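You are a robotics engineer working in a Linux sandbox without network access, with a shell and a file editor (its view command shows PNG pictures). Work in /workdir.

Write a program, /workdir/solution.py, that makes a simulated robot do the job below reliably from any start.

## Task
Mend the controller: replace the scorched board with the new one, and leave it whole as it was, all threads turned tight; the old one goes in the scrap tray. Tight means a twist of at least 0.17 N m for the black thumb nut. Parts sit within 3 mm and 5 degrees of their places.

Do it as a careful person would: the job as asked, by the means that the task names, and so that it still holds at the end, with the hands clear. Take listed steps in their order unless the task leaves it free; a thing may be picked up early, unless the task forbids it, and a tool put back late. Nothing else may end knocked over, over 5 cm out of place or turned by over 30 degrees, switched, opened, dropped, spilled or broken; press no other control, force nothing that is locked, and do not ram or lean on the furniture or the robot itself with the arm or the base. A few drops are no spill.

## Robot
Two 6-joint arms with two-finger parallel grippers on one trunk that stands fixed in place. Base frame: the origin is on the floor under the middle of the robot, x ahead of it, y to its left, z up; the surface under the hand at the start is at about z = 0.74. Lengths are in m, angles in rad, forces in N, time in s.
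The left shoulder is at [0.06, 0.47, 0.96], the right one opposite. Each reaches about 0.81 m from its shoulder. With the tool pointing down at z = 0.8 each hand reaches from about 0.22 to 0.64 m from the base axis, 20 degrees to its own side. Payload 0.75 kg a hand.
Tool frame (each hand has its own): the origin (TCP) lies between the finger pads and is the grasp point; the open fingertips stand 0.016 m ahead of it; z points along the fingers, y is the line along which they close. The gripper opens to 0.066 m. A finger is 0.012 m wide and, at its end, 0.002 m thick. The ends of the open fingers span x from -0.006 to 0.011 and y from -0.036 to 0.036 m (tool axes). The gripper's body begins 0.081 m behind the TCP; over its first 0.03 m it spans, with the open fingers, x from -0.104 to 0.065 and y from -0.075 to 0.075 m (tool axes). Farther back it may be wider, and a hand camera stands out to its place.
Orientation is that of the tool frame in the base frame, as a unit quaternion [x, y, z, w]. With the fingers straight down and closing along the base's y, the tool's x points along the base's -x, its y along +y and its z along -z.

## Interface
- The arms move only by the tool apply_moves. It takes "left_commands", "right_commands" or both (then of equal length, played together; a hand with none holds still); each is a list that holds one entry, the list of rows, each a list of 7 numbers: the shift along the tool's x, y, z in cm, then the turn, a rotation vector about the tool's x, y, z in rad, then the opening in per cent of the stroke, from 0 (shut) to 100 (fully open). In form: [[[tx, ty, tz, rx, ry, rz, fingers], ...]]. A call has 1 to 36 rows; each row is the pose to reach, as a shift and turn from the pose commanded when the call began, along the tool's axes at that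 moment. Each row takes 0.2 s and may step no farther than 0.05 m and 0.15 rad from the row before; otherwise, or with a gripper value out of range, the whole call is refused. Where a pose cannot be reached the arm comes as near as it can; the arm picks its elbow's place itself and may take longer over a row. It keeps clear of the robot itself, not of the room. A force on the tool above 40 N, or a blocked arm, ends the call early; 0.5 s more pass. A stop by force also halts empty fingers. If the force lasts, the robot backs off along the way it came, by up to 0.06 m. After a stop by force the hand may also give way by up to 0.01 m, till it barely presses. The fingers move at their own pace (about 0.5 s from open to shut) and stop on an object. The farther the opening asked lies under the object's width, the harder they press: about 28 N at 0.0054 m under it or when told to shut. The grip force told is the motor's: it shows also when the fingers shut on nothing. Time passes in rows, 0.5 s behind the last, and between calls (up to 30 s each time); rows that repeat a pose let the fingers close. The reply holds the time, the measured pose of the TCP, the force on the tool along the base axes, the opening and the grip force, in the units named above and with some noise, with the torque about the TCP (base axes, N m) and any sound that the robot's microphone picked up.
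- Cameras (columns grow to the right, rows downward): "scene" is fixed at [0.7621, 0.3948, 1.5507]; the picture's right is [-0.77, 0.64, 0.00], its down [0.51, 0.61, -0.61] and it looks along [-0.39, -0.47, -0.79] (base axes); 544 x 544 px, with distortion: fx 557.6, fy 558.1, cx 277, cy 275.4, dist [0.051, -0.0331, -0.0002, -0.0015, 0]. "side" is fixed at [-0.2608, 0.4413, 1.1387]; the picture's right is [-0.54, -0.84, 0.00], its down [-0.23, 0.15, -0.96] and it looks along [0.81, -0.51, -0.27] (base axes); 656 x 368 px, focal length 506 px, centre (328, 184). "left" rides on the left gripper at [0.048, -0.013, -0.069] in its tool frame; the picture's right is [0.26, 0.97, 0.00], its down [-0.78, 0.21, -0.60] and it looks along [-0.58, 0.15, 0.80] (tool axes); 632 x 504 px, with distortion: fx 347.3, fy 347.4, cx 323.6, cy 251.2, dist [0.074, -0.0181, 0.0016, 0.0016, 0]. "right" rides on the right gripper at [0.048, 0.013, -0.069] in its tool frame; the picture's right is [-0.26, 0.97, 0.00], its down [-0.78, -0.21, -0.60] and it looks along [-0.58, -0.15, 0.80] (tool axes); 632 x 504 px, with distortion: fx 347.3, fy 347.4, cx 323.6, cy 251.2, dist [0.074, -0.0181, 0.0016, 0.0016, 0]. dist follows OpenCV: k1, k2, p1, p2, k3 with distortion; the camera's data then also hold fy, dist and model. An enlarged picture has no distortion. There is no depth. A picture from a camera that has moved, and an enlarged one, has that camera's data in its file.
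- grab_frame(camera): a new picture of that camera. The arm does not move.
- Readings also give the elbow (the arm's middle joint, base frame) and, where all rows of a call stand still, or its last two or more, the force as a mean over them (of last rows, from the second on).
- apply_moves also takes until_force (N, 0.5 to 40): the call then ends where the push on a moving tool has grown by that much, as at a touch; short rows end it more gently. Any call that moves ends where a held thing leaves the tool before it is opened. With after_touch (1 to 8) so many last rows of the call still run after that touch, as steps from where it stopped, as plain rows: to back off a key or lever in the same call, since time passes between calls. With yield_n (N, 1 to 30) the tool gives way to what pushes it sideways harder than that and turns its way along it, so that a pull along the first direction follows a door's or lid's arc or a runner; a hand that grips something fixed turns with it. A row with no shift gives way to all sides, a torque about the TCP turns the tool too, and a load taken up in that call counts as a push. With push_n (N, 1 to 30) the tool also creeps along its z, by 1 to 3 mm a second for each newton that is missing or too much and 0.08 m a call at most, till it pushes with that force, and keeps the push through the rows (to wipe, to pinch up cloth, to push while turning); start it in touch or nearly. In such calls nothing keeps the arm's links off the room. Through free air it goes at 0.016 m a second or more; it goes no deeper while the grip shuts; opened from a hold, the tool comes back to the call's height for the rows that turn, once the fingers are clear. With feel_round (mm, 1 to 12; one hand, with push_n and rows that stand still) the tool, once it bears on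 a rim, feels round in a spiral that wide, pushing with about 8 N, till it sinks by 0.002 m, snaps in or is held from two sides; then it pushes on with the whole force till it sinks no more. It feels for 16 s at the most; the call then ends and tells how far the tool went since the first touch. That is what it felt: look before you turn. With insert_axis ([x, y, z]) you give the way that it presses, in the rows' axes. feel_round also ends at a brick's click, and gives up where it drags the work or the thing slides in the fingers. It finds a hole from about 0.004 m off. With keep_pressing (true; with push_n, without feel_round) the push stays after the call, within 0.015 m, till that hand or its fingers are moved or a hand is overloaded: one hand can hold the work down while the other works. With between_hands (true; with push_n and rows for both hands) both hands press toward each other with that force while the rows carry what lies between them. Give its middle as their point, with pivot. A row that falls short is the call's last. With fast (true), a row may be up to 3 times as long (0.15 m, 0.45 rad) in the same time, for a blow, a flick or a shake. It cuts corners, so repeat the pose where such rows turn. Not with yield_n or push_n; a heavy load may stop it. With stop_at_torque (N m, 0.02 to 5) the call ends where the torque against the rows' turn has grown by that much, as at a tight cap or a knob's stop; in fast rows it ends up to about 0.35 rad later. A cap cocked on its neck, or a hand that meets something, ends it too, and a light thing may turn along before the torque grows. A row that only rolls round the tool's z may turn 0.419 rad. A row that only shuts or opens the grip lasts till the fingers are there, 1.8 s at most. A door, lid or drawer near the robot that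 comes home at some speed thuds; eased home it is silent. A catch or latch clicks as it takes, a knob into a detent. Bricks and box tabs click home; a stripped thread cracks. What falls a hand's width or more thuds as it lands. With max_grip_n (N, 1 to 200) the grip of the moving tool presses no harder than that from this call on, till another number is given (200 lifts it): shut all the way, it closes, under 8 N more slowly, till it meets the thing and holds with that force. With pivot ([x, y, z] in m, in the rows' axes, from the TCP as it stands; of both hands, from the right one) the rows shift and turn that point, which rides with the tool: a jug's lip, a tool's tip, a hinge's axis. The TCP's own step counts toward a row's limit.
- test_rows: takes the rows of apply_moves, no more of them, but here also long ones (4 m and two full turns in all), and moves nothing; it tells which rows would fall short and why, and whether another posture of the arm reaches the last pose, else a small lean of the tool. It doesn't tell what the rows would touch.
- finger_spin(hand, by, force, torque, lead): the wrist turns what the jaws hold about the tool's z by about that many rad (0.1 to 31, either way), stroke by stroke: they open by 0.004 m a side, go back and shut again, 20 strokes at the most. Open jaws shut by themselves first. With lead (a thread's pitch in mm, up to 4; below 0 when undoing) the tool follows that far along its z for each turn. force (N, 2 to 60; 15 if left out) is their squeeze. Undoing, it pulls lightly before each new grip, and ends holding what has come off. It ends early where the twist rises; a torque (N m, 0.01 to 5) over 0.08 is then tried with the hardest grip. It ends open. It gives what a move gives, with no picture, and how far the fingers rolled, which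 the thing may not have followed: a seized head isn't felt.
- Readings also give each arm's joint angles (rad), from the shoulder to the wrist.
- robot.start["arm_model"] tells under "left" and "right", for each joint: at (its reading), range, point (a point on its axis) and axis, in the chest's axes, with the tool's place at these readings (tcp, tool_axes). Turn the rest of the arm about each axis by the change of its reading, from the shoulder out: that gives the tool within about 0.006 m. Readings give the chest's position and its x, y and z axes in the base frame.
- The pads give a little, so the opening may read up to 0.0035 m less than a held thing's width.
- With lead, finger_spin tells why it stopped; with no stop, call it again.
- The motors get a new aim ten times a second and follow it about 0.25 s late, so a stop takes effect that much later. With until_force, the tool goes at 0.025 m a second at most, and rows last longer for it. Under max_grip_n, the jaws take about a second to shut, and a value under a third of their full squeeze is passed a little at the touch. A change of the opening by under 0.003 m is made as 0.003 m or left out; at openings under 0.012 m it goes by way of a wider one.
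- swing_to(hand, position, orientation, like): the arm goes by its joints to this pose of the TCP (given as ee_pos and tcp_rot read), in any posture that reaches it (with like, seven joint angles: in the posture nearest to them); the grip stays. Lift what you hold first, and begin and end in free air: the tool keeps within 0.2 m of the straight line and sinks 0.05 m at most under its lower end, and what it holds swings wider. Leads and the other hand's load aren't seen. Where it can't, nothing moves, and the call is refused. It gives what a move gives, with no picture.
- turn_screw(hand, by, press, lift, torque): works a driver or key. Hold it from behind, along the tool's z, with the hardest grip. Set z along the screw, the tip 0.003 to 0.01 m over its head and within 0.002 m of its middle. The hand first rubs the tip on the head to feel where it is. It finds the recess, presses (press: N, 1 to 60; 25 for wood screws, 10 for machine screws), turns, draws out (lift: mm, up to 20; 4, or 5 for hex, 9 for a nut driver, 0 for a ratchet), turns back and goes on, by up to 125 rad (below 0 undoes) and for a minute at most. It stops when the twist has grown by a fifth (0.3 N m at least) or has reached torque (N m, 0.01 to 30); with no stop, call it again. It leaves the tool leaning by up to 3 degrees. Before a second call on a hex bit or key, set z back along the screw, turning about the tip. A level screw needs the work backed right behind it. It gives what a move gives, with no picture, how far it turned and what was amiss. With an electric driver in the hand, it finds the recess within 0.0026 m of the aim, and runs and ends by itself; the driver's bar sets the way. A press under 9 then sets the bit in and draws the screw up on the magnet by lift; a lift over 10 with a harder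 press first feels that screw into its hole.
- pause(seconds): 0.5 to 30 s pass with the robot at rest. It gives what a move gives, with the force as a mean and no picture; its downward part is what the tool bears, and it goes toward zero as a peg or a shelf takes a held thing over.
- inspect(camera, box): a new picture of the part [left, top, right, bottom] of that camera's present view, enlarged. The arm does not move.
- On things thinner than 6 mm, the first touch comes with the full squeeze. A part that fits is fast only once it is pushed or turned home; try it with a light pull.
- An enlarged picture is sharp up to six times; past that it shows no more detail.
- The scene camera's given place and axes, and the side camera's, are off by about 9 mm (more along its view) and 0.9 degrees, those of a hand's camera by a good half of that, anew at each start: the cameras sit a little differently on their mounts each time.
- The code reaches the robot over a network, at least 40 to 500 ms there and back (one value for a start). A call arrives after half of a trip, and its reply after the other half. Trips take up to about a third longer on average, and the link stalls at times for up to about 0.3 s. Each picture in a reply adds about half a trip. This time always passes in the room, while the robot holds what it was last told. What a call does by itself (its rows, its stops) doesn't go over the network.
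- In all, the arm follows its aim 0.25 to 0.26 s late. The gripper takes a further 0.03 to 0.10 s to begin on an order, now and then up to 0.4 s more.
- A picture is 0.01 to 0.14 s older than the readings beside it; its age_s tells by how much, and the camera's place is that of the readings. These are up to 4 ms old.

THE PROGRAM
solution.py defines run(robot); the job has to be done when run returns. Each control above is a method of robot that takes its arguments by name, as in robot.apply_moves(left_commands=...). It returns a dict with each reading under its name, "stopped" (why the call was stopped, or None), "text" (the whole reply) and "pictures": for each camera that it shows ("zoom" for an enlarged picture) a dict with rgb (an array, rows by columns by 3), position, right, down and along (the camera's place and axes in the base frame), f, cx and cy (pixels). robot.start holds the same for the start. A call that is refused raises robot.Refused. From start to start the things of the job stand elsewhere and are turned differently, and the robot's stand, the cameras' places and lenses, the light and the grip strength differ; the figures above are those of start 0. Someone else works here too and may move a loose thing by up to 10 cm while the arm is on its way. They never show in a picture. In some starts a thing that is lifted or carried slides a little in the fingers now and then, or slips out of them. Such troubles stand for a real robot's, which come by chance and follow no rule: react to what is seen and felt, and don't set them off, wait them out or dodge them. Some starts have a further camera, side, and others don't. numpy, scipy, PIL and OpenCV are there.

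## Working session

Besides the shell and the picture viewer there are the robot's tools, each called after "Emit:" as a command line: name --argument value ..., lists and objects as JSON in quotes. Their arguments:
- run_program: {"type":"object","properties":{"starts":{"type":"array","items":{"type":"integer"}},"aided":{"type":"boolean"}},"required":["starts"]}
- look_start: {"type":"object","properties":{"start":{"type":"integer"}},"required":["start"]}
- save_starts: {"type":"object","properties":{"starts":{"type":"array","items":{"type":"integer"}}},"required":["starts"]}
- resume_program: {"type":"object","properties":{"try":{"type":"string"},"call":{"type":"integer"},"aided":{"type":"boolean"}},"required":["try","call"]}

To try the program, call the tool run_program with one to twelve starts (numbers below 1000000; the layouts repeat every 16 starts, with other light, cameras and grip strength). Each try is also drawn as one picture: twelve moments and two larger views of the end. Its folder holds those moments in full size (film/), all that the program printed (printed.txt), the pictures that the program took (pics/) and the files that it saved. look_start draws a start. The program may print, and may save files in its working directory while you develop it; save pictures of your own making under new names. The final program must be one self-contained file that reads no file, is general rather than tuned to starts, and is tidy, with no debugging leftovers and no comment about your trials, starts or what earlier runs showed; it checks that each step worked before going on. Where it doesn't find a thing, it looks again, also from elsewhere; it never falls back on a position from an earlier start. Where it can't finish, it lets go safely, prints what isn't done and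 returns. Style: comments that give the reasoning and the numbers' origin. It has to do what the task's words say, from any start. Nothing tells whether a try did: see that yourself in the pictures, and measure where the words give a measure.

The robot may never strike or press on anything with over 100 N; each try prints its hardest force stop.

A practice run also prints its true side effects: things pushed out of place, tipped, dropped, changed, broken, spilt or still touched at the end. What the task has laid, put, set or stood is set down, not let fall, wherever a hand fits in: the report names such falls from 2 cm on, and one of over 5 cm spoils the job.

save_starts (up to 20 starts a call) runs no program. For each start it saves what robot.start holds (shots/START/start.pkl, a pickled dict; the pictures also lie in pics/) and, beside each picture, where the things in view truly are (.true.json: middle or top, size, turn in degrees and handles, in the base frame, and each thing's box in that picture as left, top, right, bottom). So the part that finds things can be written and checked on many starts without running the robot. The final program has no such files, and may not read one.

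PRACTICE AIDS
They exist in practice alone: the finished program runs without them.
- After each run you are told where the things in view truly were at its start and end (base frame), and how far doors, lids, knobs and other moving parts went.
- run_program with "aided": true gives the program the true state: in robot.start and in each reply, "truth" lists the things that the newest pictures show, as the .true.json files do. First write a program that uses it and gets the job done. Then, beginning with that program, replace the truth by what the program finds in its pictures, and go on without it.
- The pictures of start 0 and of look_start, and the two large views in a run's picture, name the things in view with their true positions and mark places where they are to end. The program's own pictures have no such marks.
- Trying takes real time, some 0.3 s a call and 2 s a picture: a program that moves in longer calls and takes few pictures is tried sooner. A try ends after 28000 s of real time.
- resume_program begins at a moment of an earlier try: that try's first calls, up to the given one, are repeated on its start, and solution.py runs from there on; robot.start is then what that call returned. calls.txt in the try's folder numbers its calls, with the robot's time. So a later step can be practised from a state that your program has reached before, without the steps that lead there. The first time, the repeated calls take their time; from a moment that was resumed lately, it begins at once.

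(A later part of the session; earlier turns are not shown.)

```bash
cd /workdir; wc -l src/*.py; cat src/h_job.py
```

```text
   70 src/a_geo.py
  378 src/b_vis.py
  150 src/c_models.py
  271 src/d_arm.py
   58 src/e_world.py
  207 src/f_cell.py
  262 src/g_hands.py
  561 src/h_job.py
 1957 total


# ---------------------------------------------------------------------------
# The job.
# ---------------------------------------------------------------------------

PITCH = 1 * MM      # of the studs' thread
THREAD = (STUD_TOP - PLINTH - HOOD_HEIGHT) * MM     # what stands out of the hood
SWING = 2.8         # rad either way that the wrist may roll, of its 3.05
ROUND_NUT = 0.034   # the fingers' opening round a nut
TRIES = 6           # at each step
NUT_WIDTH, FAN_WIDTH = (0.017, 0.024), (0.036, 0.043)


def pinch(point, heading, lean=0.0, flipped=False):
    """The pose that brings the middle of the pads' ends to a point (mm)."""
    return hand_down(np.array(point) * MM, heading, lean * DEG, flipped) @ at_mm(-3, 0, -10)


def fan_grips(foot, across):
    """The fan by two of its sides, with the fingertips 3 mm above the hood."""
    return [(0.004 * abs(np.sin(heading - np.pi / 2)) + 0.0008 * abs(lean),
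             pinch((0, 0, foot + HOOD_HEIGHT + 9), heading, lean))
            for heading in np.arange(4) * np.pi / 2 if across or abs(np.sin(heading)) > 0.5
            for lean in (0, -12, 12)]


def nut_grip(heading):
    """The knurled head between the fingertips, with the wrist's roll on its axis."""
    return hand_down((0, 0, 19 * MM), heading)


def face_grips():
    """A board by its heat sink and its chips, so that its edges are free for the guides."""
    return [(0.003 * (heading < 0) + 0.0005 * abs(lean), pinch((3, 0, BOARD_HEIGHT - 10), heading, lean))
            for heading in (np.pi / 2, -np.pi / 2) for lean in (0, -10, 10, -20, 20)]


def pull_grips(x):
    """The board at x by its edges, above the guides, with the hand leaning off toward -x."""
    return [(cost, pinch((x, 0, 54), 0, lean, flipped))
            for cost, lean, flipped in ((0, 25, False), (0.006, 35, True), (0.01, 45, True))]


def hold_grips(x):
    """The board or post at x, with the hand leaning off the other way and its bulk outward."""
    return [(cost, pinch((x, 0, 58), np.pi, lean, True)) for cost, lean in ((0, 45), (0.004, 38))]


class Job(Cell):

    def __init__(self, robot):
        super().__init__(robot)
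        self.controller = self.new_thing("controller", None, None, (78, 38, 89), 150)
        self.rest = self.new_thing("card rest", rest_shape().join(board_shape(), REST_SEAT), REST_MARKS,
                                   (30, 35, 58), 120, 1.5)
        self.tray = self.new_thing("scrap tray", tray_shape(), TRAY_MARKS, (75, 55, 28), 70, 3)
        self.hood = self.new_thing("hood", loose_hood_shape(), hood_marks(0), (76, 33, 75), 150)
        self.nuts = [self.new_thing(f"{side} nut", nut_shape(), NUT_MARKS, (11, 11, 14), 24, 2)
                     for side in ("left", "right")]
        self.old = self.new_thing("scorched board", board_shape(0), None, (9, 23, 50), 60)
        self.new = self.new_thing("new board", board_shape(1), None, (9, 23, 50), 60)
        self.controller.weight = 6.5
        self.nuts_on, self.hood_on, self.boards = {0: 0.0, 1: 0.0}, True, {0: 0, 1: 0, 2: 0}
        self.facing, self.slot = np.eye(4), None
        self.overview, self.home, self.workplace = [], None, None
        self.dress()

    def dress(self):
        """Makes the controller's model what the controller now is."""
        if self.hood_on:
            self.controller.shape, self.controller.marks = shut_shape(self.nuts_on), SHUT_MARKS
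        else:
            self.controller.shape = Shape().join(open_shape(self.boards), self.facing)
            self.controller.marks = OPEN_MARKS

    def seat(self, slot):
        return self.facing @ BOARD_SEATS[slot]

    # ----- looking round and planning -----

    def survey(self):
        """Between them the views show every part of the bench clear of the fingers. If something
        isn't found, the next round looks from farther ahead and farther out."""
        pictures, further = self.overview, 0.005 * len(self.overview)
        self.left.move(hand_down((0.3, 0.34, BENCH + 0.3)), 0.03, STROKE)
        for hand in (self.right, self.left):
            for x, y, heading, lean in ((0.36, 0.3, -0.3, -0.4), (0.3, 0.15, -0.3, 0), (0.25, 0.03, 0.3, 0),
                                        (0.3, 0.15, 0.3, -0.4)):
                place = (x + 0.6 * further, (y + further) * hand.side, BENCH + 0.3)
                hand.move(hand_down(place, -heading * hand.side, lean), 0.02, STROKE)
                hand.knows_fingers = hand.knows_fingers or hand.find_fingers()
                pictures.append(hand.photo())
            hand.move(hand_down((0.3, 0.34 * hand.side, BENCH + 0.28)), 0.03)
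            if not hand.knows_fingers:
                raise Upset(f"the {hand.name} camera doesn't show its fingers")
        for thing in (self.controller, self.rest, self.tray):
            self.estimate.set(thing.name, (0.4, 0, -np.pi / 2), (1, 1, 1))
            fits = [fit for fit in (self.search(picture, thing, 0.55) for picture in pictures) if fit]
            if not fits:
                raise Upset(f"the {thing.name} isn't found")
            best = max(fits, key=lambda fit: fit.merit)
            self.adopt(best, thing)
            for fit in fits:
                if fit is not best:
                    self.look(fit.picture, thing)
        for picture in pictures:
            self.chart.add(picture, self.standing())

    def carrier(self, place, heights):
        """How well, by which hand and with which grip the controller can be brought to a place."""
        options = []
        for hand in (self.right, self.left):
            for cost, grip in fan_grips(PLINTH, True):
                if min(hand.ease(at @ grip) for at in (self.controller.pose, place)) > 0:
                    worth = min(self.comfort(hand, at @ grip, heights, STROKE) for at in (self.controller.pose, place))
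                    swing = abs(hand.angles_for(place @ grip)[5] - hand.angles_for(self.controller.pose @ grip)[5])
                    options.append((worth - cost - 0.02 * (swing > np.pi), hand, grip))
        return max(options, key=lambda option: option[0], default=(-1, None, None))

    def needs(self):
        """The work at the controller: each a hand, the poses that would do, and its opening."""
        return ([(self.right, [(0, seat @ nut_grip(np.pi / 2))], ROUND_NUT) for seat in NUT_SEATS]
                + [(self.left, pull_grips(x), STROKE) for x in (SLOTS[2], SLOTS[0])]
                + [(self.right, hold_grips(x), STROKE) for x in (STUD_X, SLOTS[2])])

    def plan(self):
        """Picks where to work. Both hands have to get at the controller, and each reaches only
        a little past the middle, so it may have to be drawn nearer."""
        here = self.controller.pose
        others = self.standing(self.controller)
        heights = self.chart.heights(others)
        places = [flat(x, y, BENCH, yaw * DEG) for x in np.arange(0.24, 0.5, 0.015)
                  for y in np.arange(-0.15, 0.07, 0.015) for yaw in range(-120, -44, 15)]
        costs = [0.008 + 0.02 * norm(gap(here, at)[:3]) + 0.004 * abs(yaw_of(at) + np.pi / 2) for at in places]
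        best, choice = -0.05, None
        for cost, place in sorted(zip([0] + costs, [here] + places), key=lambda item: item[0]):
            if cost and heights[self.chart.footprint(self.controller, 0.02, place)].any():
                continue
            worth = AMPLE
            for hand, goals, opening in self.needs():
                if worth - cost > best:
                    worth = min(worth, self.choose(hand, place, goals, opening, (), heights)[0])
            if cost and worth - cost > best:
                # Carry it low: a way over other things counts against a place.
                way = [pose(here[:3, 3] + share * gap(here, place)[:3], rot(gap(here, place)[3:] * share) @ here[:3, :3])
                       for share in (0.25, 0.5, 0.75)]
                over = max(heights[self.chart.footprint(self.controller, 0.005, at)].max() for at in way)
                worth = min(worth, self.carrier(place, heights)[0] + 0.01) - 0.3 * over
            if worth - cost > best:
                best, choice = worth - cost, place
        if choice is None:
            raise Trouble("there is no room where both hands could work")
        self.home, self.workplace = here, choice
        print('plan', best, tw(here), tw(choice))  #dbg

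    def move_controller(self, place):
        """Carries it by the fan, a finger's width above the bench."""
        hand = next((hand for hand in (self.right, self.left) if hand.held is self.controller), None)
        if hand is None:
            if norm(gap(self.controller.pose, place) * (1, 1, 1, 0.1, 0.1, 0.1)) < 0.008:
                return
            _, hand, grip = self.carrier(place, self.chart.heights(self.standing(self.controller)))
            if hand is None:
                raise Trouble("no hand can carry the controller to its place")
            self.withdraw(self.left if hand is self.right else self.right)
            self.reach_for(hand, self.controller, [(0, grip)], STROKE, [(0.06, 0.006), (0.022, 0.002), (0, 0.0012)])
            self.clasp(hand, FAN_WIDTH)
            hand.hold(self.controller, inv(grip))
            hand.move(raised(hand.pose, 0.014), 0.003)
            hand.check_grasp()
        self.set_down(hand, place, STROKE)
        self.chart.add(self.find(hand, self.controller).picture, self.standing())

    def parking(self, thing, grips):
        """The nearest bare spot for a part that is out of the way of all the work."""
        hand, middle = self.right, self.controller.pose
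        others = self.standing(thing)
        heights = self.chart.heights(others)
        work = [(worker, middle @ self.choose(worker, middle, goals, opening, [self.controller, thing])[1])
                for worker, goals, opening in self.needs()[2:]]
        work.append((hand, self.rest.pose @ REST_SEAT @ self.choose(
            hand, self.rest.pose @ REST_SEAT, face_grips(), 0.03, [self.rest, thing])[1]))
        busy = np.vstack([carry(at, np.vstack([worker.body, worker.finger_points(0.03)])) for worker, at in work])
        small = thing is not self.hood
        if small and self.hood_on:
            heights[self.chart.footprint(self.hood, 0.01, self.parking(self.hood, fan_grips(0, False)))] = 0.01
        spots = [flat(x, y, BENCH, yaw * DEG) for x in np.arange(0.22, 0.6, 0.015) for y in np.arange(-0.5, 0.1, 0.015)
                 for yaw in ((0,) if small else (-90, -60, -120, -30, -150, 0))]
        spots.sort(key=lambda at: norm(gap(middle, at)[:3]) + 0.03 * abs(gap(middle, at)[5]) * (not small))
        for margin in (0.04, 0.025, 0.012):
            for spot in spots:
                if heights[self.chart.cells(spot[None, :3, 3])] or heights[self.chart.footprint(thing, margin, spot)].any():
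                    continue
                low, high = thing.block(margin / 2)
                inside = carry(inv(spot), busy)
                if not np.all((inside > low) & (inside < high), axis=1).any() and all(
                        self.choose(hand, raised(spot, rise), grips, STROKE, (), heights)[0] > margin / 2
                        for rise in (0, 0.1)):
                    return spot
        raise Trouble(f"there is no bare spot for the {thing.name}")

    # ----- taking it apart -----

    def over_nut(self, stud, height):
        """The grip of a nut that high on its stud, with the hand rolled as it is now."""
        heading = yaw_of(inv(self.controller.pose) @ self.right.pose) + np.pi
        return raised(NUT_SEATS[stud], height) @ nut_grip(heading)

    def reach_nut(self, stud):
        self.withdraw(self.left)
        grip = raised(NUT_SEATS[stud], self.nuts_on[stud]) @ nut_grip(np.pi / 2)
        self.reach_for(self.right, self.controller, [(0, grip)], ROUND_NUT, [(0.05, 0.006), (0.02, 0.002)])

    def wind_back(self, stud, to):
        """Lets go of a nut, rolls the wrist back to that angle, and centres on the nut anew."""
        hand = self.right
        hand.roll(to - hand.angles[5], ROUND_NUT)
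        self.close_in(hand, self.controller, self.over_nut(stud, self.nuts_on[stud]), [(0, 0.001)])

    def wind(self, stud, to, force, pull=0.0, **options):
        """Turns a nut until the wrist is at that angle; tells whether it got there."""
        hand, before = self.right, self.right.angles[5]
        if pull:
            self.clasp(hand, NUT_WIDTH, force)
            hand.press(-pull)
        done = hand.roll(to - before, 0, max_grip_n=force, **options)
        print('  wind %.2f M %.2f w %.4f F %.0f' % (hand.angles[5] - before, hand.torque, hand.width, hand.reply['right_grasp_force']), hand.force)  #dbg
        if not NUT_WIDTH[0] < hand.width < NUT_WIDTH[1]:
            raise Upset("the fingers missed the nut")
        self.nuts_on[stud] = np.clip(self.nuts_on[stud] - (hand.angles[5] - before) / (2 * np.pi) * PITCH, 0, THREAD)
        self.dress()
        self.controller.stirred(0.0007)
        return done

    def gauge(self, stud, aside):
        """How high the nut at the fingers is above its seat, if it is about that far (m) off the
        stud's axis at most. None, if it or the hood doesn't show."""
        picture, nut, hand = self.right.photo(), self.nuts[stud], self.right
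        shape = shut_shape({other: height for other, height in self.nuts_on.items() if other != stud})
        self.controller.shape = shape.join(nut.shape, inv(self.controller.pose) @ hand.pose @ inv(nut_grip(0)), False)
        hood = self.sight(picture, self.controller)
        self.dress()
        if not hood:
            return None
        seat = hood.seen @ NUT_SEATS[stud]
        height = (inv(seat) @ hand.eye @ inv(nut_grip(0)))[2, 3]
        fit = seek(picture, nut.shape, [seat @ pose(EZ * (height + more)) for more in ladder(0.006, 0.003)],
                   3 * aside, spread((aside, aside, 0.01), 0.01), picture.fingers)
        print('  gauge %.2f/%d %.2f/%d' % (hood.share, hood.count, fit.share, fit.count), tw(inv(seat) @ fit.seen), 'hand %.1f count %.1f' % (height * 1e3, self.nuts_on.get(stud, 9e-3) * 1e3), self.right.force); shot(picture, fit, 'gauge')  #dbg
        return (inv(seat) @ fit.seen)[2, 3] if fit.share > 0.5 else None

    def is_free(self, stud):
        """A light pull on the nut in the fingers: does it leave the stud? If it holds, that end
        of the controller rises a little with it, so the height is taken against the hood."""
        hand, height = self.right, None
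        start = self.controller.pose @ self.over_nut(stud, THREAD - PITCH)
        for lift in (0.007, 0.011, 0.011, 0.014):
            hand.ease_to(raised(hand.pose, start[2, 3] + lift - hand.pose[2, 3]), relax=False)
            self.controller.stirred(0.001)
            height = self.gauge(stud, 0.002)
            if height is None:
< truncated line 273 >
            elif height > THREAD + 0.002:
                return True
            elif height < THREAD - 0.0005 or hand.pose[2, 3] > start[2, 3] + 0.006:
                break
        hand.ease_to(raised(hand.pose, start[2, 3] - hand.pose[2, 3]))
        if height is None:
            raise Upset("the nut isn't seen on its stud")
        return False

    def undo_nut(self, stud):
        hand, nut = self.right, self.nuts[stud]
        if stud in self.nuts_on:
            self.reach_nut(stud)
            for _ in range(12):
                self.wind_back(stud, SWING)
                # A nut that is pressed down jams at the thread's end, so draw it up toward there.
                self.wind(stud, -SWING, 15 if self.nuts_on[stud] else 200, 2.0 * (self.nuts_on[stud] > THREAD - 2.5 * PITCH))
                # Never let go of a nut that is off.
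                if self.nuts_on[stud] > THREAD - 1.1 * PITCH and self.is_free(stud):
                    break
            else:
                raise Trouble(f"the {nut.name} doesn't come off")
            del self.nuts_on[stud]
            self.dress()
            hand.hold(nut, inv(nut_grip(0)))
            hand.move(raised(hand.pose, 0.015))
            hand.check_grasp()
        if hand.held is nut:
            self.park_nut()

    def park_nut(self):
        hand = self.right
        grips = [(0.002 * abs(heading), nut_grip(heading)) for heading in np.arange(-2, 3) * np.pi / 4]
        spot = self.parking(hand.held, grips)
        grip = self.choose(hand, spot, grips, ROUND_NUT, ())[1]
        self.set_down(hand, spot @ grip @ inv(nut_grip(0)), ROUND_NUT)

    def lift_hood(self):
        hand = self.right
        if self.hood_on:
            grip = self.reach_for(hand, self.controller, fan_grips(PLINTH, False), STROKE,
                                  [(0.06, 0.006), (0.022, 0.002), (0, 0.0008)])
            self.clasp(hand, FAN_WIDTH)
            hand.hold(self.hood, inv(grip) @ HOOD_SEAT)
            self.hood_on = False
            self.dress()
            # Straight up, until its rim is over the studs.
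            start = hand.pose
            hand.ease_to(raised(start, 0.012), relax=False)
            hand.follow(hand.path(raised(start, (STUD_TOP - PLINTH + 16) * MM), 0.01), free=False)
            self.controller.stirred(0.001)
            hand.check_grasp()
        if hand.held is self.hood:
            self.set_down(hand, self.parking(self.hood, [(0, inv(hand.grasp))]), STROKE)

    def tell_scorched(self):
        """Sound boards have bright heat sinks; the scorched one's is burnt brown."""
        fit = self.find(self.right, self.controller, 0.19)
        picture = fit.picture
        turned = Fit(picture, self.controller.shape, fit.seen @ flat(0, 0, 0, np.pi), spread(0.001, 0.01), picture.fingers)
        print('facing', fit.merit, turned.merit)  #dbg
        if turned.merit > fit.merit:
            self.facing, fit = self.facing @ flat(0, 0, 0, np.pi), turned
        fins = np.array([(x, y, BOARD_HEIGHT) for x in (2, 4, 6, 8) for y in 4.78 * np.arange(-3, 4)]) * MM
        light = np.array([np.median(picture.sample(picture.project(carry(fit.seen @ seat, fins)))[..., 0])
                          for seat in BOARD_SEATS])
        print('sinks', light)  #dbg
        if np.sort(light)[0] > 0.75 * np.sort(light)[1]:
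            raise Upset("no board looks scorched")
        self.slot = int(light.argmin())
        self.boards = {slot: int(slot != self.slot) for slot in range(3)}
        self.dress()

    def pull_board(self):
        """The socket holds with about 8 N and the open controller weighs 5.5 N, so the right
        hand keeps it down, by the last board or else by the post, while the left one pulls."""
        puller, holder, controller = self.left, self.right, self.controller
        x = self.seat(self.slot)[0, 3] / MM
        last = max(self.seat(slot)[0, 3] / MM for slot in range(3))
        at_post = x == last
        pull = self.choose(puller, controller.pose, pull_grips(x), STROKE, [controller])[1]
        hold = self.choose(holder, controller.pose, hold_grips(STUD_X if at_post else last), STROKE, [controller])[1]
        self.withdraw(holder)
        self.find(puller, controller, 0.19)
        self.travel(puller, controller.pose @ pull @ at_mm(0, 0, -70))
        self.reach_for(holder, controller, [(0, hold)], 0.03 if at_post else STROKE,
                       [(0.06, 0.006), (0.025, 0.002), (0, 0.001)])
        self.clasp(holder, (0.004, 0.011) if at_post else (0.033, 0.049), 200 if at_post else 20)
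        holder.press(6)
        print('  hold', holder.force, tw(gap(holder.pose, controller.pose @ hold)))  #dbg
        controller.stirred(0.002)
        self.close_in(puller, controller, pull, [(0.04, 0.004), (0.018, 0.002), (0, 0.0008)])
        self.clasp(puller, (0.033, 0.049), 20)
        start = puller.pose
        for rise in (0.008, 0.016, 0.026, 0.036):
            puller.ease_to(raised(start, rise), relax=False)
            holder.take(puller.reply)
            print('  pull', rise, tw(gap(start, puller.pose)), puller.force, puller.width, puller.heard, '|', holder.force, tw(gap(holder.pose, controller.pose @ hold)))  #dbg
        puller.hold(self.old, inv(pull) @ self.seat(self.slot))
        del self.boards[self.slot]
        self.dress()
        puller.move(raised(start, 0.065), 0.003)
        controller.stirred(0.002)
        self.track(puller, controller)
        self.let_go(holder, 0.03 if at_post else STROKE, 0.04)
        self.withdraw(holder)

    def scrap_board(self):
        """Lays it in the tray, tipped as near to flat as the hand can lean."""
        hand = self.left
        self.find(hand, self.tray, 0.27)
        # Tip it away from the side that the hand is on, until the hand leans 30 degrees past upright.
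        lean = np.arcsin(inv(hand.grasp)[0, 2])
        tip = np.sign(lean) * min(abs(lean) + 32 * DEG, 75 * DEG)
        lying = at_mm(-25 * np.sin(tip), 0, 5) @ pose(turn=rot(EY * tip))
        goals = [(0.002 * abs(np.sin(heading)), flat(0, 0, 0, heading) @ lying @ inv(hand.grasp))
                 for heading in np.arange(12) * np.pi / 6]
        goal = self.choose(hand, self.tray.pose, goals, 0.06, [self.tray])[1] @ hand.grasp
        self.travel(hand, raised(self.tray.pose @ goal, 0.05) @ inv(hand.grasp))
        hand.check_grasp()
        hand.move(raised(self.tray.pose @ goal, 0.007) @ inv(hand.grasp), 0.003)
        self.touch_down(hand, self.tray.pose @ goal)
        self.let_go(hand, 0.056, 0.06)
        self.find(hand, self.tray)
        self.withdraw(hand)

    # ----- putting it together -----

    def take_board(self):
        hand = self.right
        fit = self.find(hand, self.rest, 0.17)
        turned = Fit(fit.picture, self.rest.shape, fit.seen @ flat(0, 0, 0, np.pi), spread(0.001, 0.01), fit.picture.fingers)
        print('facing', fit.merit, turned.merit)  #dbg
        if turned.merit > fit.merit:
            self.adopt(turned, self.rest)
        seat = self.controller.pose @ self.seat(self.slot)
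        grips = [(cost + max(0, 0.015 - hand.ease(seat @ grip)), REST_SEAT @ grip) for cost, grip in face_grips()]
        grip = self.reach_for(hand, self.rest, grips, 0.028, [(0.045, 0.004), (0.022, 0.0015), (0, 0.0008)])
        self.clasp(hand, (0.008, 0.014))
        hand.hold(self.new, inv(grip) @ REST_SEAT)
        self.rest.shape, self.rest.size[2] = rest_shape(), 22 * MM
        hand.ease_to(raised(hand.pose, 0.03))
        self.track(hand, self.rest)

    def fit_board(self):
        hand, controller, seat = self.right, self.controller, self.seat(self.slot)
        if hand.held is not self.new:
            self.take_board()
        mouth = (GUIDE_TOP - SLOT_FLOOR) * MM

        def target(height):
            return raised(controller.pose @ seat, height) @ inv(hand.grasp)
        self.travel(hand, target(0.085))
        self.close_in(hand, controller, seat, [(0.08, 0.004), (mouth + 0.014, 0.0012), (mouth + 0.004, 0.0007)])
        self.work_in(hand, controller.pose @ seat, mouth)
        hand.ease_to(target(0), relax=False)
        print('  in', tw(gap(target(0), hand.pose)), hand.force)  #dbg
        hand.heard = ""
        for force in (10, 16, 21, 26, 30):
            hand.press(force, target(0))
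            print('  push', force, tw(gap(target(0), hand.pose)), hand.force, hand.heard)  #dbg
            if "snap" in hand.heard:
                break
        self.boards[self.slot] = 1
        self.dress()
        self.let_go(hand, 0.02, 0.05)
        controller.stirred(0.002)
        self.track(hand, controller)

    def fit_hood(self):
        hand, controller = self.right, self.controller
        if hand.held is not self.hood:
            seat = controller.pose @ HOOD_SEAT
            grips = [(cost + max(0, 0.02 - hand.ease(seat @ grip)), grip) for cost, grip in fan_grips(0, False)]
            grip = self.reach_for(hand, self.hood, grips, STROKE, [(0.07, 0.006), (0.022, 0.002), (0, 0.001)])
            self.clasp(hand, FAN_WIDTH)
            hand.hold(self.hood, inv(grip))
            hand.move(raised(hand.pose, 0.02))
            hand.check_grasp()
        over = (STUD_TOP - PLINTH + 12) * MM

        def target(height):
            return raised(controller.pose @ HOOD_SEAT, height) @ inv(hand.grasp)
        # The hood hides the base from straight above, so look from a little beyond it.
        beyond = inv(hand.grasp)[:3, 0] * (-0.045, -0.045, 0)
        self.travel(hand, raised(controller.pose @ pose(beyond) @ HOOD_SEAT, over + 0.01) @ inv(hand.grasp))
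        self.close_in(hand, controller, pose(beyond) @ HOOD_SEAT, [(over + 0.01, 0.005)])
        hand.move(target(over), 0.001)
        hand.follow(hand.path(target(0.03), 0.01))
        hand.move(target(0.014), 0.0006, tries=6)
        print('  hood', tw(gap(target(0), hand.pose)), hand.force)  #dbg
        self.work_in(hand, controller.pose @ HOOD_SEAT, THREAD + 0.002)
        hand.ease_to(target(-0.003))
        print('  hood', tw(gap(target(0), hand.pose)), hand.force)  #dbg
        self.hood_on = True
        self.dress()
        self.let_go(hand, STROKE, 0.04)
        self.track(hand, controller)

    def start_nut(self, stud):
        hand, controller, nut = self.right, self.controller, self.nuts[stud]
        if hand.held is not nut:
            grips = [(0.002 * abs(heading), flat(0, 0, 0, -yaw_of(nut.pose)) @ nut_grip(heading))
                     for heading in np.arange(-5, 7) * np.pi / 6]
            self.reach_for(hand, nut, grips, ROUND_NUT, [(0.07, 0.006), (0.02, 0.0012), (0, 0.0007)])
            self.clasp(hand, NUT_WIDTH, 15)
            hand.hold(nut, inv(nut_grip(0)))
            hand.move(raised(hand.pose, 0.02))
            hand.check_grasp()
        self.travel(hand, raised(controller.pose @ NUT_SEATS[stud], THREAD + 0.025) @ nut_grip(np.pi / 2))
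        self.track(hand, controller)
        for _ in range(3):
            hand.move(raised(controller.pose @ self.over_nut(stud, 0), THREAD + 0.012), 0.002)
            hand.roll(-SWING - hand.angles[5])
            seat = self.over_nut(stud, 0) @ inv(nut_grip(0))
            self.close_in(hand, controller, seat, [(THREAD + 0.012, 0.0012), (THREAD + 0.003, 0.0007)])
            hand.ease_to(raised(controller.pose @ seat, THREAD - 0.003) @ inv(hand.grasp), relax=False)
            hand.roll(SWING - hand.angles[5])
            if not self.is_free(stud):
                hand.hold(None, None)
                self.nuts_on[stud] = THREAD - PITCH
                self.dress()
                return
        raise Upset(f"the {nut.name} doesn't take its thread")

    def fit_nut(self, stud):
        hand, nut = self.right, self.nuts[stud]
        if stud in self.nuts_on:
            self.reach_nut(stud)
        else:
            self.start_nut(stud)
        for _ in range(10):
            self.wind_back(stud, -SWING)
            if not self.wind(stud, SWING, 18, stop_at_torque=0.06):
                break
        self.nuts_on[stud] = 0.0
        for _ in range(6):
            self.wind_back(stud, -1.0)
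            if not self.wind(stud, 0.4, 200, step=0.07, stop_at_torque=0.21):
                break
        else:
            raise Upset(f"the {nut.name} doesn't get tight")
        hand.grip(ROUND_NUT)
        height = self.gauge(stud, 0.0006)
        if height is None or height > 0.0015:
            self.nuts_on[stud] = height or 0.0
            raise Upset(f"the {nut.name} isn't seen down on the hood")
        hand.move(raised(hand.pose, 0.03))

    def steps(self):
        return [("look round", self.survey), ("plan", self.plan),
                ("bring the controller within reach", lambda: self.move_controller(self.workplace)),
                ("undo the left nut", lambda: self.undo_nut(0)),
                ("undo the right nut", lambda: self.undo_nut(1)),
                ("lift off the hood", self.lift_hood),
                ("tell the scorched board", self.tell_scorched),
                ("pull the scorched board", self.pull_board),
                ("lay it in the scrap tray", self.scrap_board),
                ("fit the new board", self.fit_board),
                ("put the hood on", self.fit_hood),
                ("tighten the left nut", lambda: self.fit_nut(0)),
                ("tighten the right nut", lambda: self.fit_nut(1)),
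                ("put the controller back", lambda: self.move_controller(self.home))]

    def recover(self):
        """After an upset: notes what has fallen, lets go of what is fixed, backs off, and looks
        for whatever is lost."""
        for hand in (self.right, self.left):
            hand.take(self.robot.pause(seconds=0.5))
            if hand.held and hand.width < 0.003:
                print('DROP', hand.held.name, tw(hand.pose @ hand.grasp))  #dbg
                hand.held.put(hand.pose @ hand.grasp, 0.03)
                hand.held.lost = True
                hand.hold(None, None)
            if not hand.held and hand.opening == 0:
                hand.press(0)
                hand.grip(min(hand.width + 0.014, STROKE))
            if hand.pose[2, 3] < BENCH + 0.14:
                hand.move(raised(hand.pose, 0.03) if hand.held else hand.pose @ pose(-EZ * 0.05))
        for thing in self.standing():
            if thing.lost:
                hands = sorted((self.right, self.left), key=lambda hand: (
                    hand.held is self.hood, thing.pose[1, 3] * hand.side < 0.1 * (hand is self.left)))
                self.withdraw(hands[1])
                self.find(hands[0], thing)
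                if hands[0] is self.left:
                    self.withdraw(self.left)

    def attempt(self, step):
        for tries_left in reversed(range(TRIES)):
            try:
                if tries_left < TRIES - 1:
                    self.recover()
                return step()
            except Upset as upset:
                if not tries_left:
                    raise
                print(f"Trying again, since {upset}.")
```

```bash
cd /workdir; cat src/g_hands.py
```

```text
# ---------------------------------------------------------------------------
# Finding, fetching and setting down.
# ---------------------------------------------------------------------------

AMPLE = 0.03    # more reach or room to spare than this is of no further use


class Cell:
    """Both hands and the things on the bench."""

    def __init__(self, robot):
        self.robot, self.estimate, self.chart = robot, Estimate(), Chart()
        self.left, self.right = (Hand(robot, name, self.estimate) for name in ("left", "right"))
        self.things = []

    def new_thing(self, name, *model):
        self.things.append(Thing(name, self.estimate, *model))
        return self.things[-1]

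    def standing(self, *but):
        return [thing for thing in self.things if thing.stands and thing not in but]

    def screens(self, picture, thing):
        hand, screens = picture.hand, Shape()
        if hand.held:
            screens.join(hand.held.shape, hand.eye @ hand.grasp, edges=False)
        for other in self.standing(thing):
            screens.join(other.shape, inv(hand.camera(picture.angles)) @ other.pose, edges=False)
        return picture.fingers + screens.solids

    def view_of(self, picture, thing):
        """The unknowns that a thing's pose in a picture's camera depends on, and how."""
        def model(error, place):
            return inv(picture.hand.camera(picture.angles, error)) @ on_bench(place)
        return [picture.hand.name, thing.name], model

    def believe(self, picture, thing, fit):
        """Corrects a thing's place and the arm's errors by a fit."""
        # Fit again with next to no prior, so that the filter doesn't count its own guess twice.
        fit = Fit(picture, thing.shape, fit.seen, spread(0.005, 0.03), self.screens(picture, thing), reach=2)
        # The fit takes its points' errors as independent, but an edge's points share theirs.
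        noise = (6 * fit.doubt + spread(0.2 * MM, 0.002)) * thing.roughness ** 2
        expected, doubt = self.estimate.expect(*self.view_of(picture, thing))
        miss = to_twist(inv(expected) @ fit.seen)
        odd = miss @ np.linalg.solve(doubt + noise, miss)
        print('  see', picture.hand.name[0], thing.name, '%.2f/%d' % (fit.share, fit.count), tw(inv(expected) @ fit.seen), 'chi %.0f' % odd); shot(picture, fit, thing.name)  #dbg
        if odd > 22:     # chance gives that once in a thousand looks: the thing has been moved
            if fit.count < thing.least / 2:
                return None
            self.estimate.loosen(thing.name, [norm(miss[:2]), norm(miss[:2]), abs(miss[5])])
        self.estimate.update(*self.view_of(picture, thing), fit.seen, noise)
        thing.lost = False
        return fit

    def sight(self, picture, thing):
        """Fits a thing near where it is expected. Gives the fit, or None."""
        guess, doubt = self.estimate.expect(*self.view_of(picture, thing))
        doubt = doubt + spread(0.5 * MM, 0.003)
        screens = self.screens(picture, thing)
        for _ in range(2):
            sigma = np.sqrt(np.diag(doubt))
            # A fit finds its way from 3 per cent off in distance and 2 degrees off in yaw.
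            guesses = [pose(guess[:3, 3] * farther) @ guess @ flat(0, 0, 0, turn)
                       for farther in ladder(2.5 * sigma[:3].max() / norm(guess[:3, 3]), 0.05)
                       for turn in ladder(2.5 * sigma[5] * (thing.size[0] > 0.02), 0.06)]
            fit = seek(picture, thing.shape, guesses, 3 * sigma[:3].max() + 0.002, doubt, screens)
            if fit and fit.share > 0.55 and fit.count > max(thing.least / 6, 12):
                return fit
            doubt = doubt + spread(np.array([5, 5, 1]) * MM, np.array([0.005, 0.005, 0.06]))
        print('  MISS', picture.hand.name[0], thing.name, fit and '%.2f/%d' % (fit.share, fit.count)); shot(picture, fit, 'MISS')  #dbg
        return None

    def look(self, picture, thing):
        fit = self.sight(picture, thing)
        return fit and self.believe(picture, thing, fit)

    def search(self, picture, thing, radius):
        """The best fit of a thing within a radius of its last place, or None."""
        camera, last = picture.hand.camera(picture.angles), thing.pose
        places = self.chart.places[::2 if thing.size[0] > 0.02 else 1, ::2].reshape(-1, 3)
        places = places[(np.linalg.norm(places - last[:3, 3], axis=1) < radius) & (places[:, 0] > 0.15)]
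        for other in self.standing(thing):
            if not other.lost:
                places = places[~self.chart.footprint(other, 0.004)[self.chart.cells(places)]]
        places = places[picture.holds(picture.project(carry(inv(camera), places)))]
        yaws = yaw_of(last) + np.arange(-90, 90, 10) * DEG
        screens, fits = self.screens(picture, thing), []
        for found in scan(picture, camera, thing.marks, places, yaws, screens) if len(places) else ():
            guess = inv(camera) @ found
            guesses = [pose(guess[:3, 3] * farther) @ guess @ flat(0, 0, 0, turn)
                       for farther in ladder(0.1, 0.05) for turn in ladder(0.07, 0.07)]
            fits.append(seek(picture, thing.shape, guesses, 0.015, spread(0.012, 0.05), screens, keep=2))
        fits = [fit for fit in fits if fit and fit.share > 0.6 and fit.count > thing.least]
        return max(fits, key=lambda fit: fit.merit, default=None)

    def adopt(self, fit, thing):
        thing.put(fit.picture.hand.camera(fit.picture.angles) @ fit.seen, 0.03)
        return self.believe(fit.picture, thing, fit)

    def spot(self, picture, thing, radius=0.14):
        """Looks for a thing at its place, and else as far round as someone may have moved it."""
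        fit = self.look(picture, thing)
        if not fit:
            fit = self.search(picture, thing, radius)
            return fit and self.adopt(fit, thing)
        return fit

    def find(self, hand, thing, distance=0.22):
        """Looks at a thing from above; if it isn't seen, from higher up and from round about."""
        last = thing.pose[:3, 3] + EZ * thing.size[2] / 2
        views = [((0, 0), 0.33), ((-0.07, 0), 0.33), ((0, -0.1), 0.33), ((0, 0.1), 0.33), ((0.08, 0), 0.33)]
        for number, (shift, distance) in enumerate([((0, 0), distance)] * (not thing.lost) + views):
            self.travel(hand, self.viewpoint(hand, last + (*shift, 0), distance), None if hand.held else STROKE)
            fit = self.spot(hand.photo(), thing, 0.14 + 0.04 * number)
            if fit:
                return fit
        thing.lost = True
        raise Upset(f"the {thing.name} isn't found")

    def viewpoint(self, hand, point, distance):
        """A pose from which the point shows in the upper third of the picture, above the fingers."""
        ahead = carry(inv(hand.eye), unit((0, -0.33, 1)) * distance)
        way = point - hand.chain.shoulder
        poses = [(0.02 * abs(lean) + 0.004 * abs(turn), hand_down(point, heading + turn, lean) @ pose(-ahead))
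                 for heading in [np.arctan2(way[1], way[0]) / 2] for lean in (0, 0.25, 0.5)
                 for turn in (0, -0.5, 0.5, -1.1, 1.1)]
        heights = self.chart.heights(self.standing())
        return max(poses, key=lambda item: self.comfort(hand, item[1], heights, STROKE) - item[0])[1]

    def room(self, hand, at, heights, opening):
        """How far a hand at that pose, with what it holds, is above the things and the bench."""
        tips = hand.finger_points(opening)
        if hand.held:
            tips = np.vstack([tips, carry(hand.grasp, block_points(*hand.held.block()))])
        return min(self.chart.room(heights, carry(at, hand.body)),
                   self.chart.room(heights, carry(at, tips), may_touch=True))

    def comfort(self, hand, at, heights, opening):
        ease = hand.ease(at)
        return ease if ease < 0 else min(ease, self.room(hand, at, heights, opening), AMPLE)

    def choose(self, hand, place, goals, opening, but, heights=None):
        """Of poses (each with a cost, in m) in the frame `place`, the most comfortable one."""
        heights = self.chart.heights(self.standing(*but)) if heights is None else heights
        best, choice = -1.0, goals[0][1]
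        for cost, goal in sorted(goals, key=lambda item: item[0]):
            if AMPLE - cost > best:
                worth = self.comfort(hand, place @ goal, heights, opening)
                worth = worth - cost if worth > 0.005 else worth - 0.1
                if worth > best:
                    best, choice = worth, goal
        return best, choice

    def travel(self, hand, target, opening=None, within=0.008):
        """Goes to a pose, and on the way rises as high as it takes to pass over everything."""
        heights = self.chart.heights(self.standing())
        wide = max(hand.width, opening or 0)
        way = [hand.pose] + [hand.pose_at(angles) for angles in hand.path(target, 0.015)]
        needs = np.array([at[2, 3] + 0.015 - self.room(hand, at, heights, wide) for at in way])
        if np.any(needs > np.array([at[2, 3] for at in way]) + 0.005) and norm(gap(way[0], target)[:2]) > 0.01:
            level = min(needs.max(), BENCH + 0.24)
            for stop in (way[0], target):
                if level > stop[2, 3] + 0.004:
                    hand.move(raised(stop, level - stop[2, 3]), 0.004, tries=2)
        hand.move(target, within, opening)

    def withdraw(self, hand):
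        """Takes a hand aside, out of the other one's way."""
        self.travel(hand, hand_down((0.3, 0.34 * hand.side, BENCH + 0.25)), within=0.03)

    def track(self, hand, thing):
        """A look from where the hand is. What it holds is checked in the same picture."""
        picture = hand.photo()
        if hand.held:
            hand.check_grasp(picture)
        fit = self.spot(picture, thing)
        if not fit:
            thing.lost = True
            raise Upset(f"the {thing.name} isn't where it was")
        return fit

    def close_in(self, hand, thing, goal, stages):
        """Brings what the hand holds over a pose in a thing's frame, or the empty hand up to it
        along its fingers. Each stage is a distance and how near the hand has to be there, going
        by a picture from that very spot."""
        def target(height):
            if hand.held:
                return raised(thing.pose @ goal, height) @ inv(hand.grasp)
            return thing.pose @ goal @ pose(-EZ * height)
        for number, (height, within) in enumerate(stages):
            for _ in range(4):
                hand.move(target(height), within, tries=7)
                fit = self.track(hand, thing)
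                miss = hand.miss(target(height))
                print('  stage %.3f miss %.1f' % (height, miss * 1e3), tw(gap(hand.pose, target(height))))  #dbg
                if miss > (0.012 if number else 0.03):
                    raise Upset(f"the {thing.name} has moved")
                if miss < 1.4 * within:
                    break
        return fit

    def reach_for(self, hand, thing, goals, opening, stages):
        """Brings the open hand to the best of some grasps in a thing's frame, and gives it."""
        worth, goal = self.choose(hand, thing.pose, goals, opening, [thing])
        if worth < -0.05:
            raise Upset(f"the {hand.name} hand can't get at the {thing.name}")
        self.travel(hand, thing.pose @ goal @ pose(-EZ * stages[0][0]), opening)
        self.close_in(hand, thing, goal, stages)
        return goal

    def clasp(self, hand, width, force=200):
        """Shuts the fingers on something that they should read that wide."""
        hand.grip(0, force)
        print('  clasp', hand.name[0], hand.width, hand.reply[hand.name + '_grasp_force'])  #dbg
        if not width[0] < hand.width < width[1]:
            raise Upset(f"the {hand.name} hand's grip reads {hand.width / MM:.0f} mm")

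    def touch_down(self, hand, place):
        """Lowers the held thing at a place until it is borne, which shows in the hand's stopping short."""
        for depth in (0.002, 0.006, 0.01, 0.014):
            target, before = raised(place, -depth) @ inv(hand.grasp), hand.pose[2, 3]
            hand.ease_to(target)
            print('  touch', depth, tw(gap(hand.pose, target)), hand.force)  #dbg
            if depth > 0.002 and before - hand.pose[2, 3] < 0.002 < hand.pose[2, 3] - target[2, 3]:
                break

    def work_in(self, hand, seat, mouth):
        """Lowers the held thing toward a seat, through a mouth that high above it. The fits
        leave only tenths of a millimetre, so where it bears on the rim it is wiggled."""
        def level(height):
            return raised(seat, height) @ inv(hand.grasp)
        hand.ease_to(level(mouth - 0.009), relax=False)
        for sway in (1.5, 2.2, 3, 4, 0):
            print('  in', tw(inv(seat) @ hand.pose @ hand.grasp), hand.force)  #dbg
            # On a rim the arm's give lets it read up to 3 mm lower than it is.
            if hand.pose[2, 3] < level(mouth - 0.005)[2, 3]:
                return
            if sway:
                hand.wiggle(sway * MM, (0.5 + 0.4 * sway) * DEG, seat)
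        raise Upset(f"the {hand.held.name} doesn't go in")

    def let_go(self, hand, opening, rise):
        hand.hold(None, None)
        hand.press(0)
        hand.grip(opening)
        hand.move(hand.pose @ pose(-EZ * rise))

    def set_down(self, hand, place, opening):
        """Stands the held thing on the bench, and makes sure that it stands."""
        thing = hand.held
        self.travel(hand, raised(place, 0.012) @ inv(hand.grasp))
        hand.check_grasp()
        hand.move(raised(place, 0.007) @ inv(hand.grasp), 0.002)
        self.touch_down(hand, place)
        # Its place is known by the hand, so it shares that arm's errors.
        thing.put(hand.pose @ hand.grasp, 0.03)
        self.estimate.update([hand.name, thing.name], lambda error, at: inv(hand.pose_at(hand.angles, error)) @ on_bench(at),
                             hand.grasp, spread(0.002, 0.04))
        self.let_go(hand, opening, 0.05)
        self.track(hand, thing)
```

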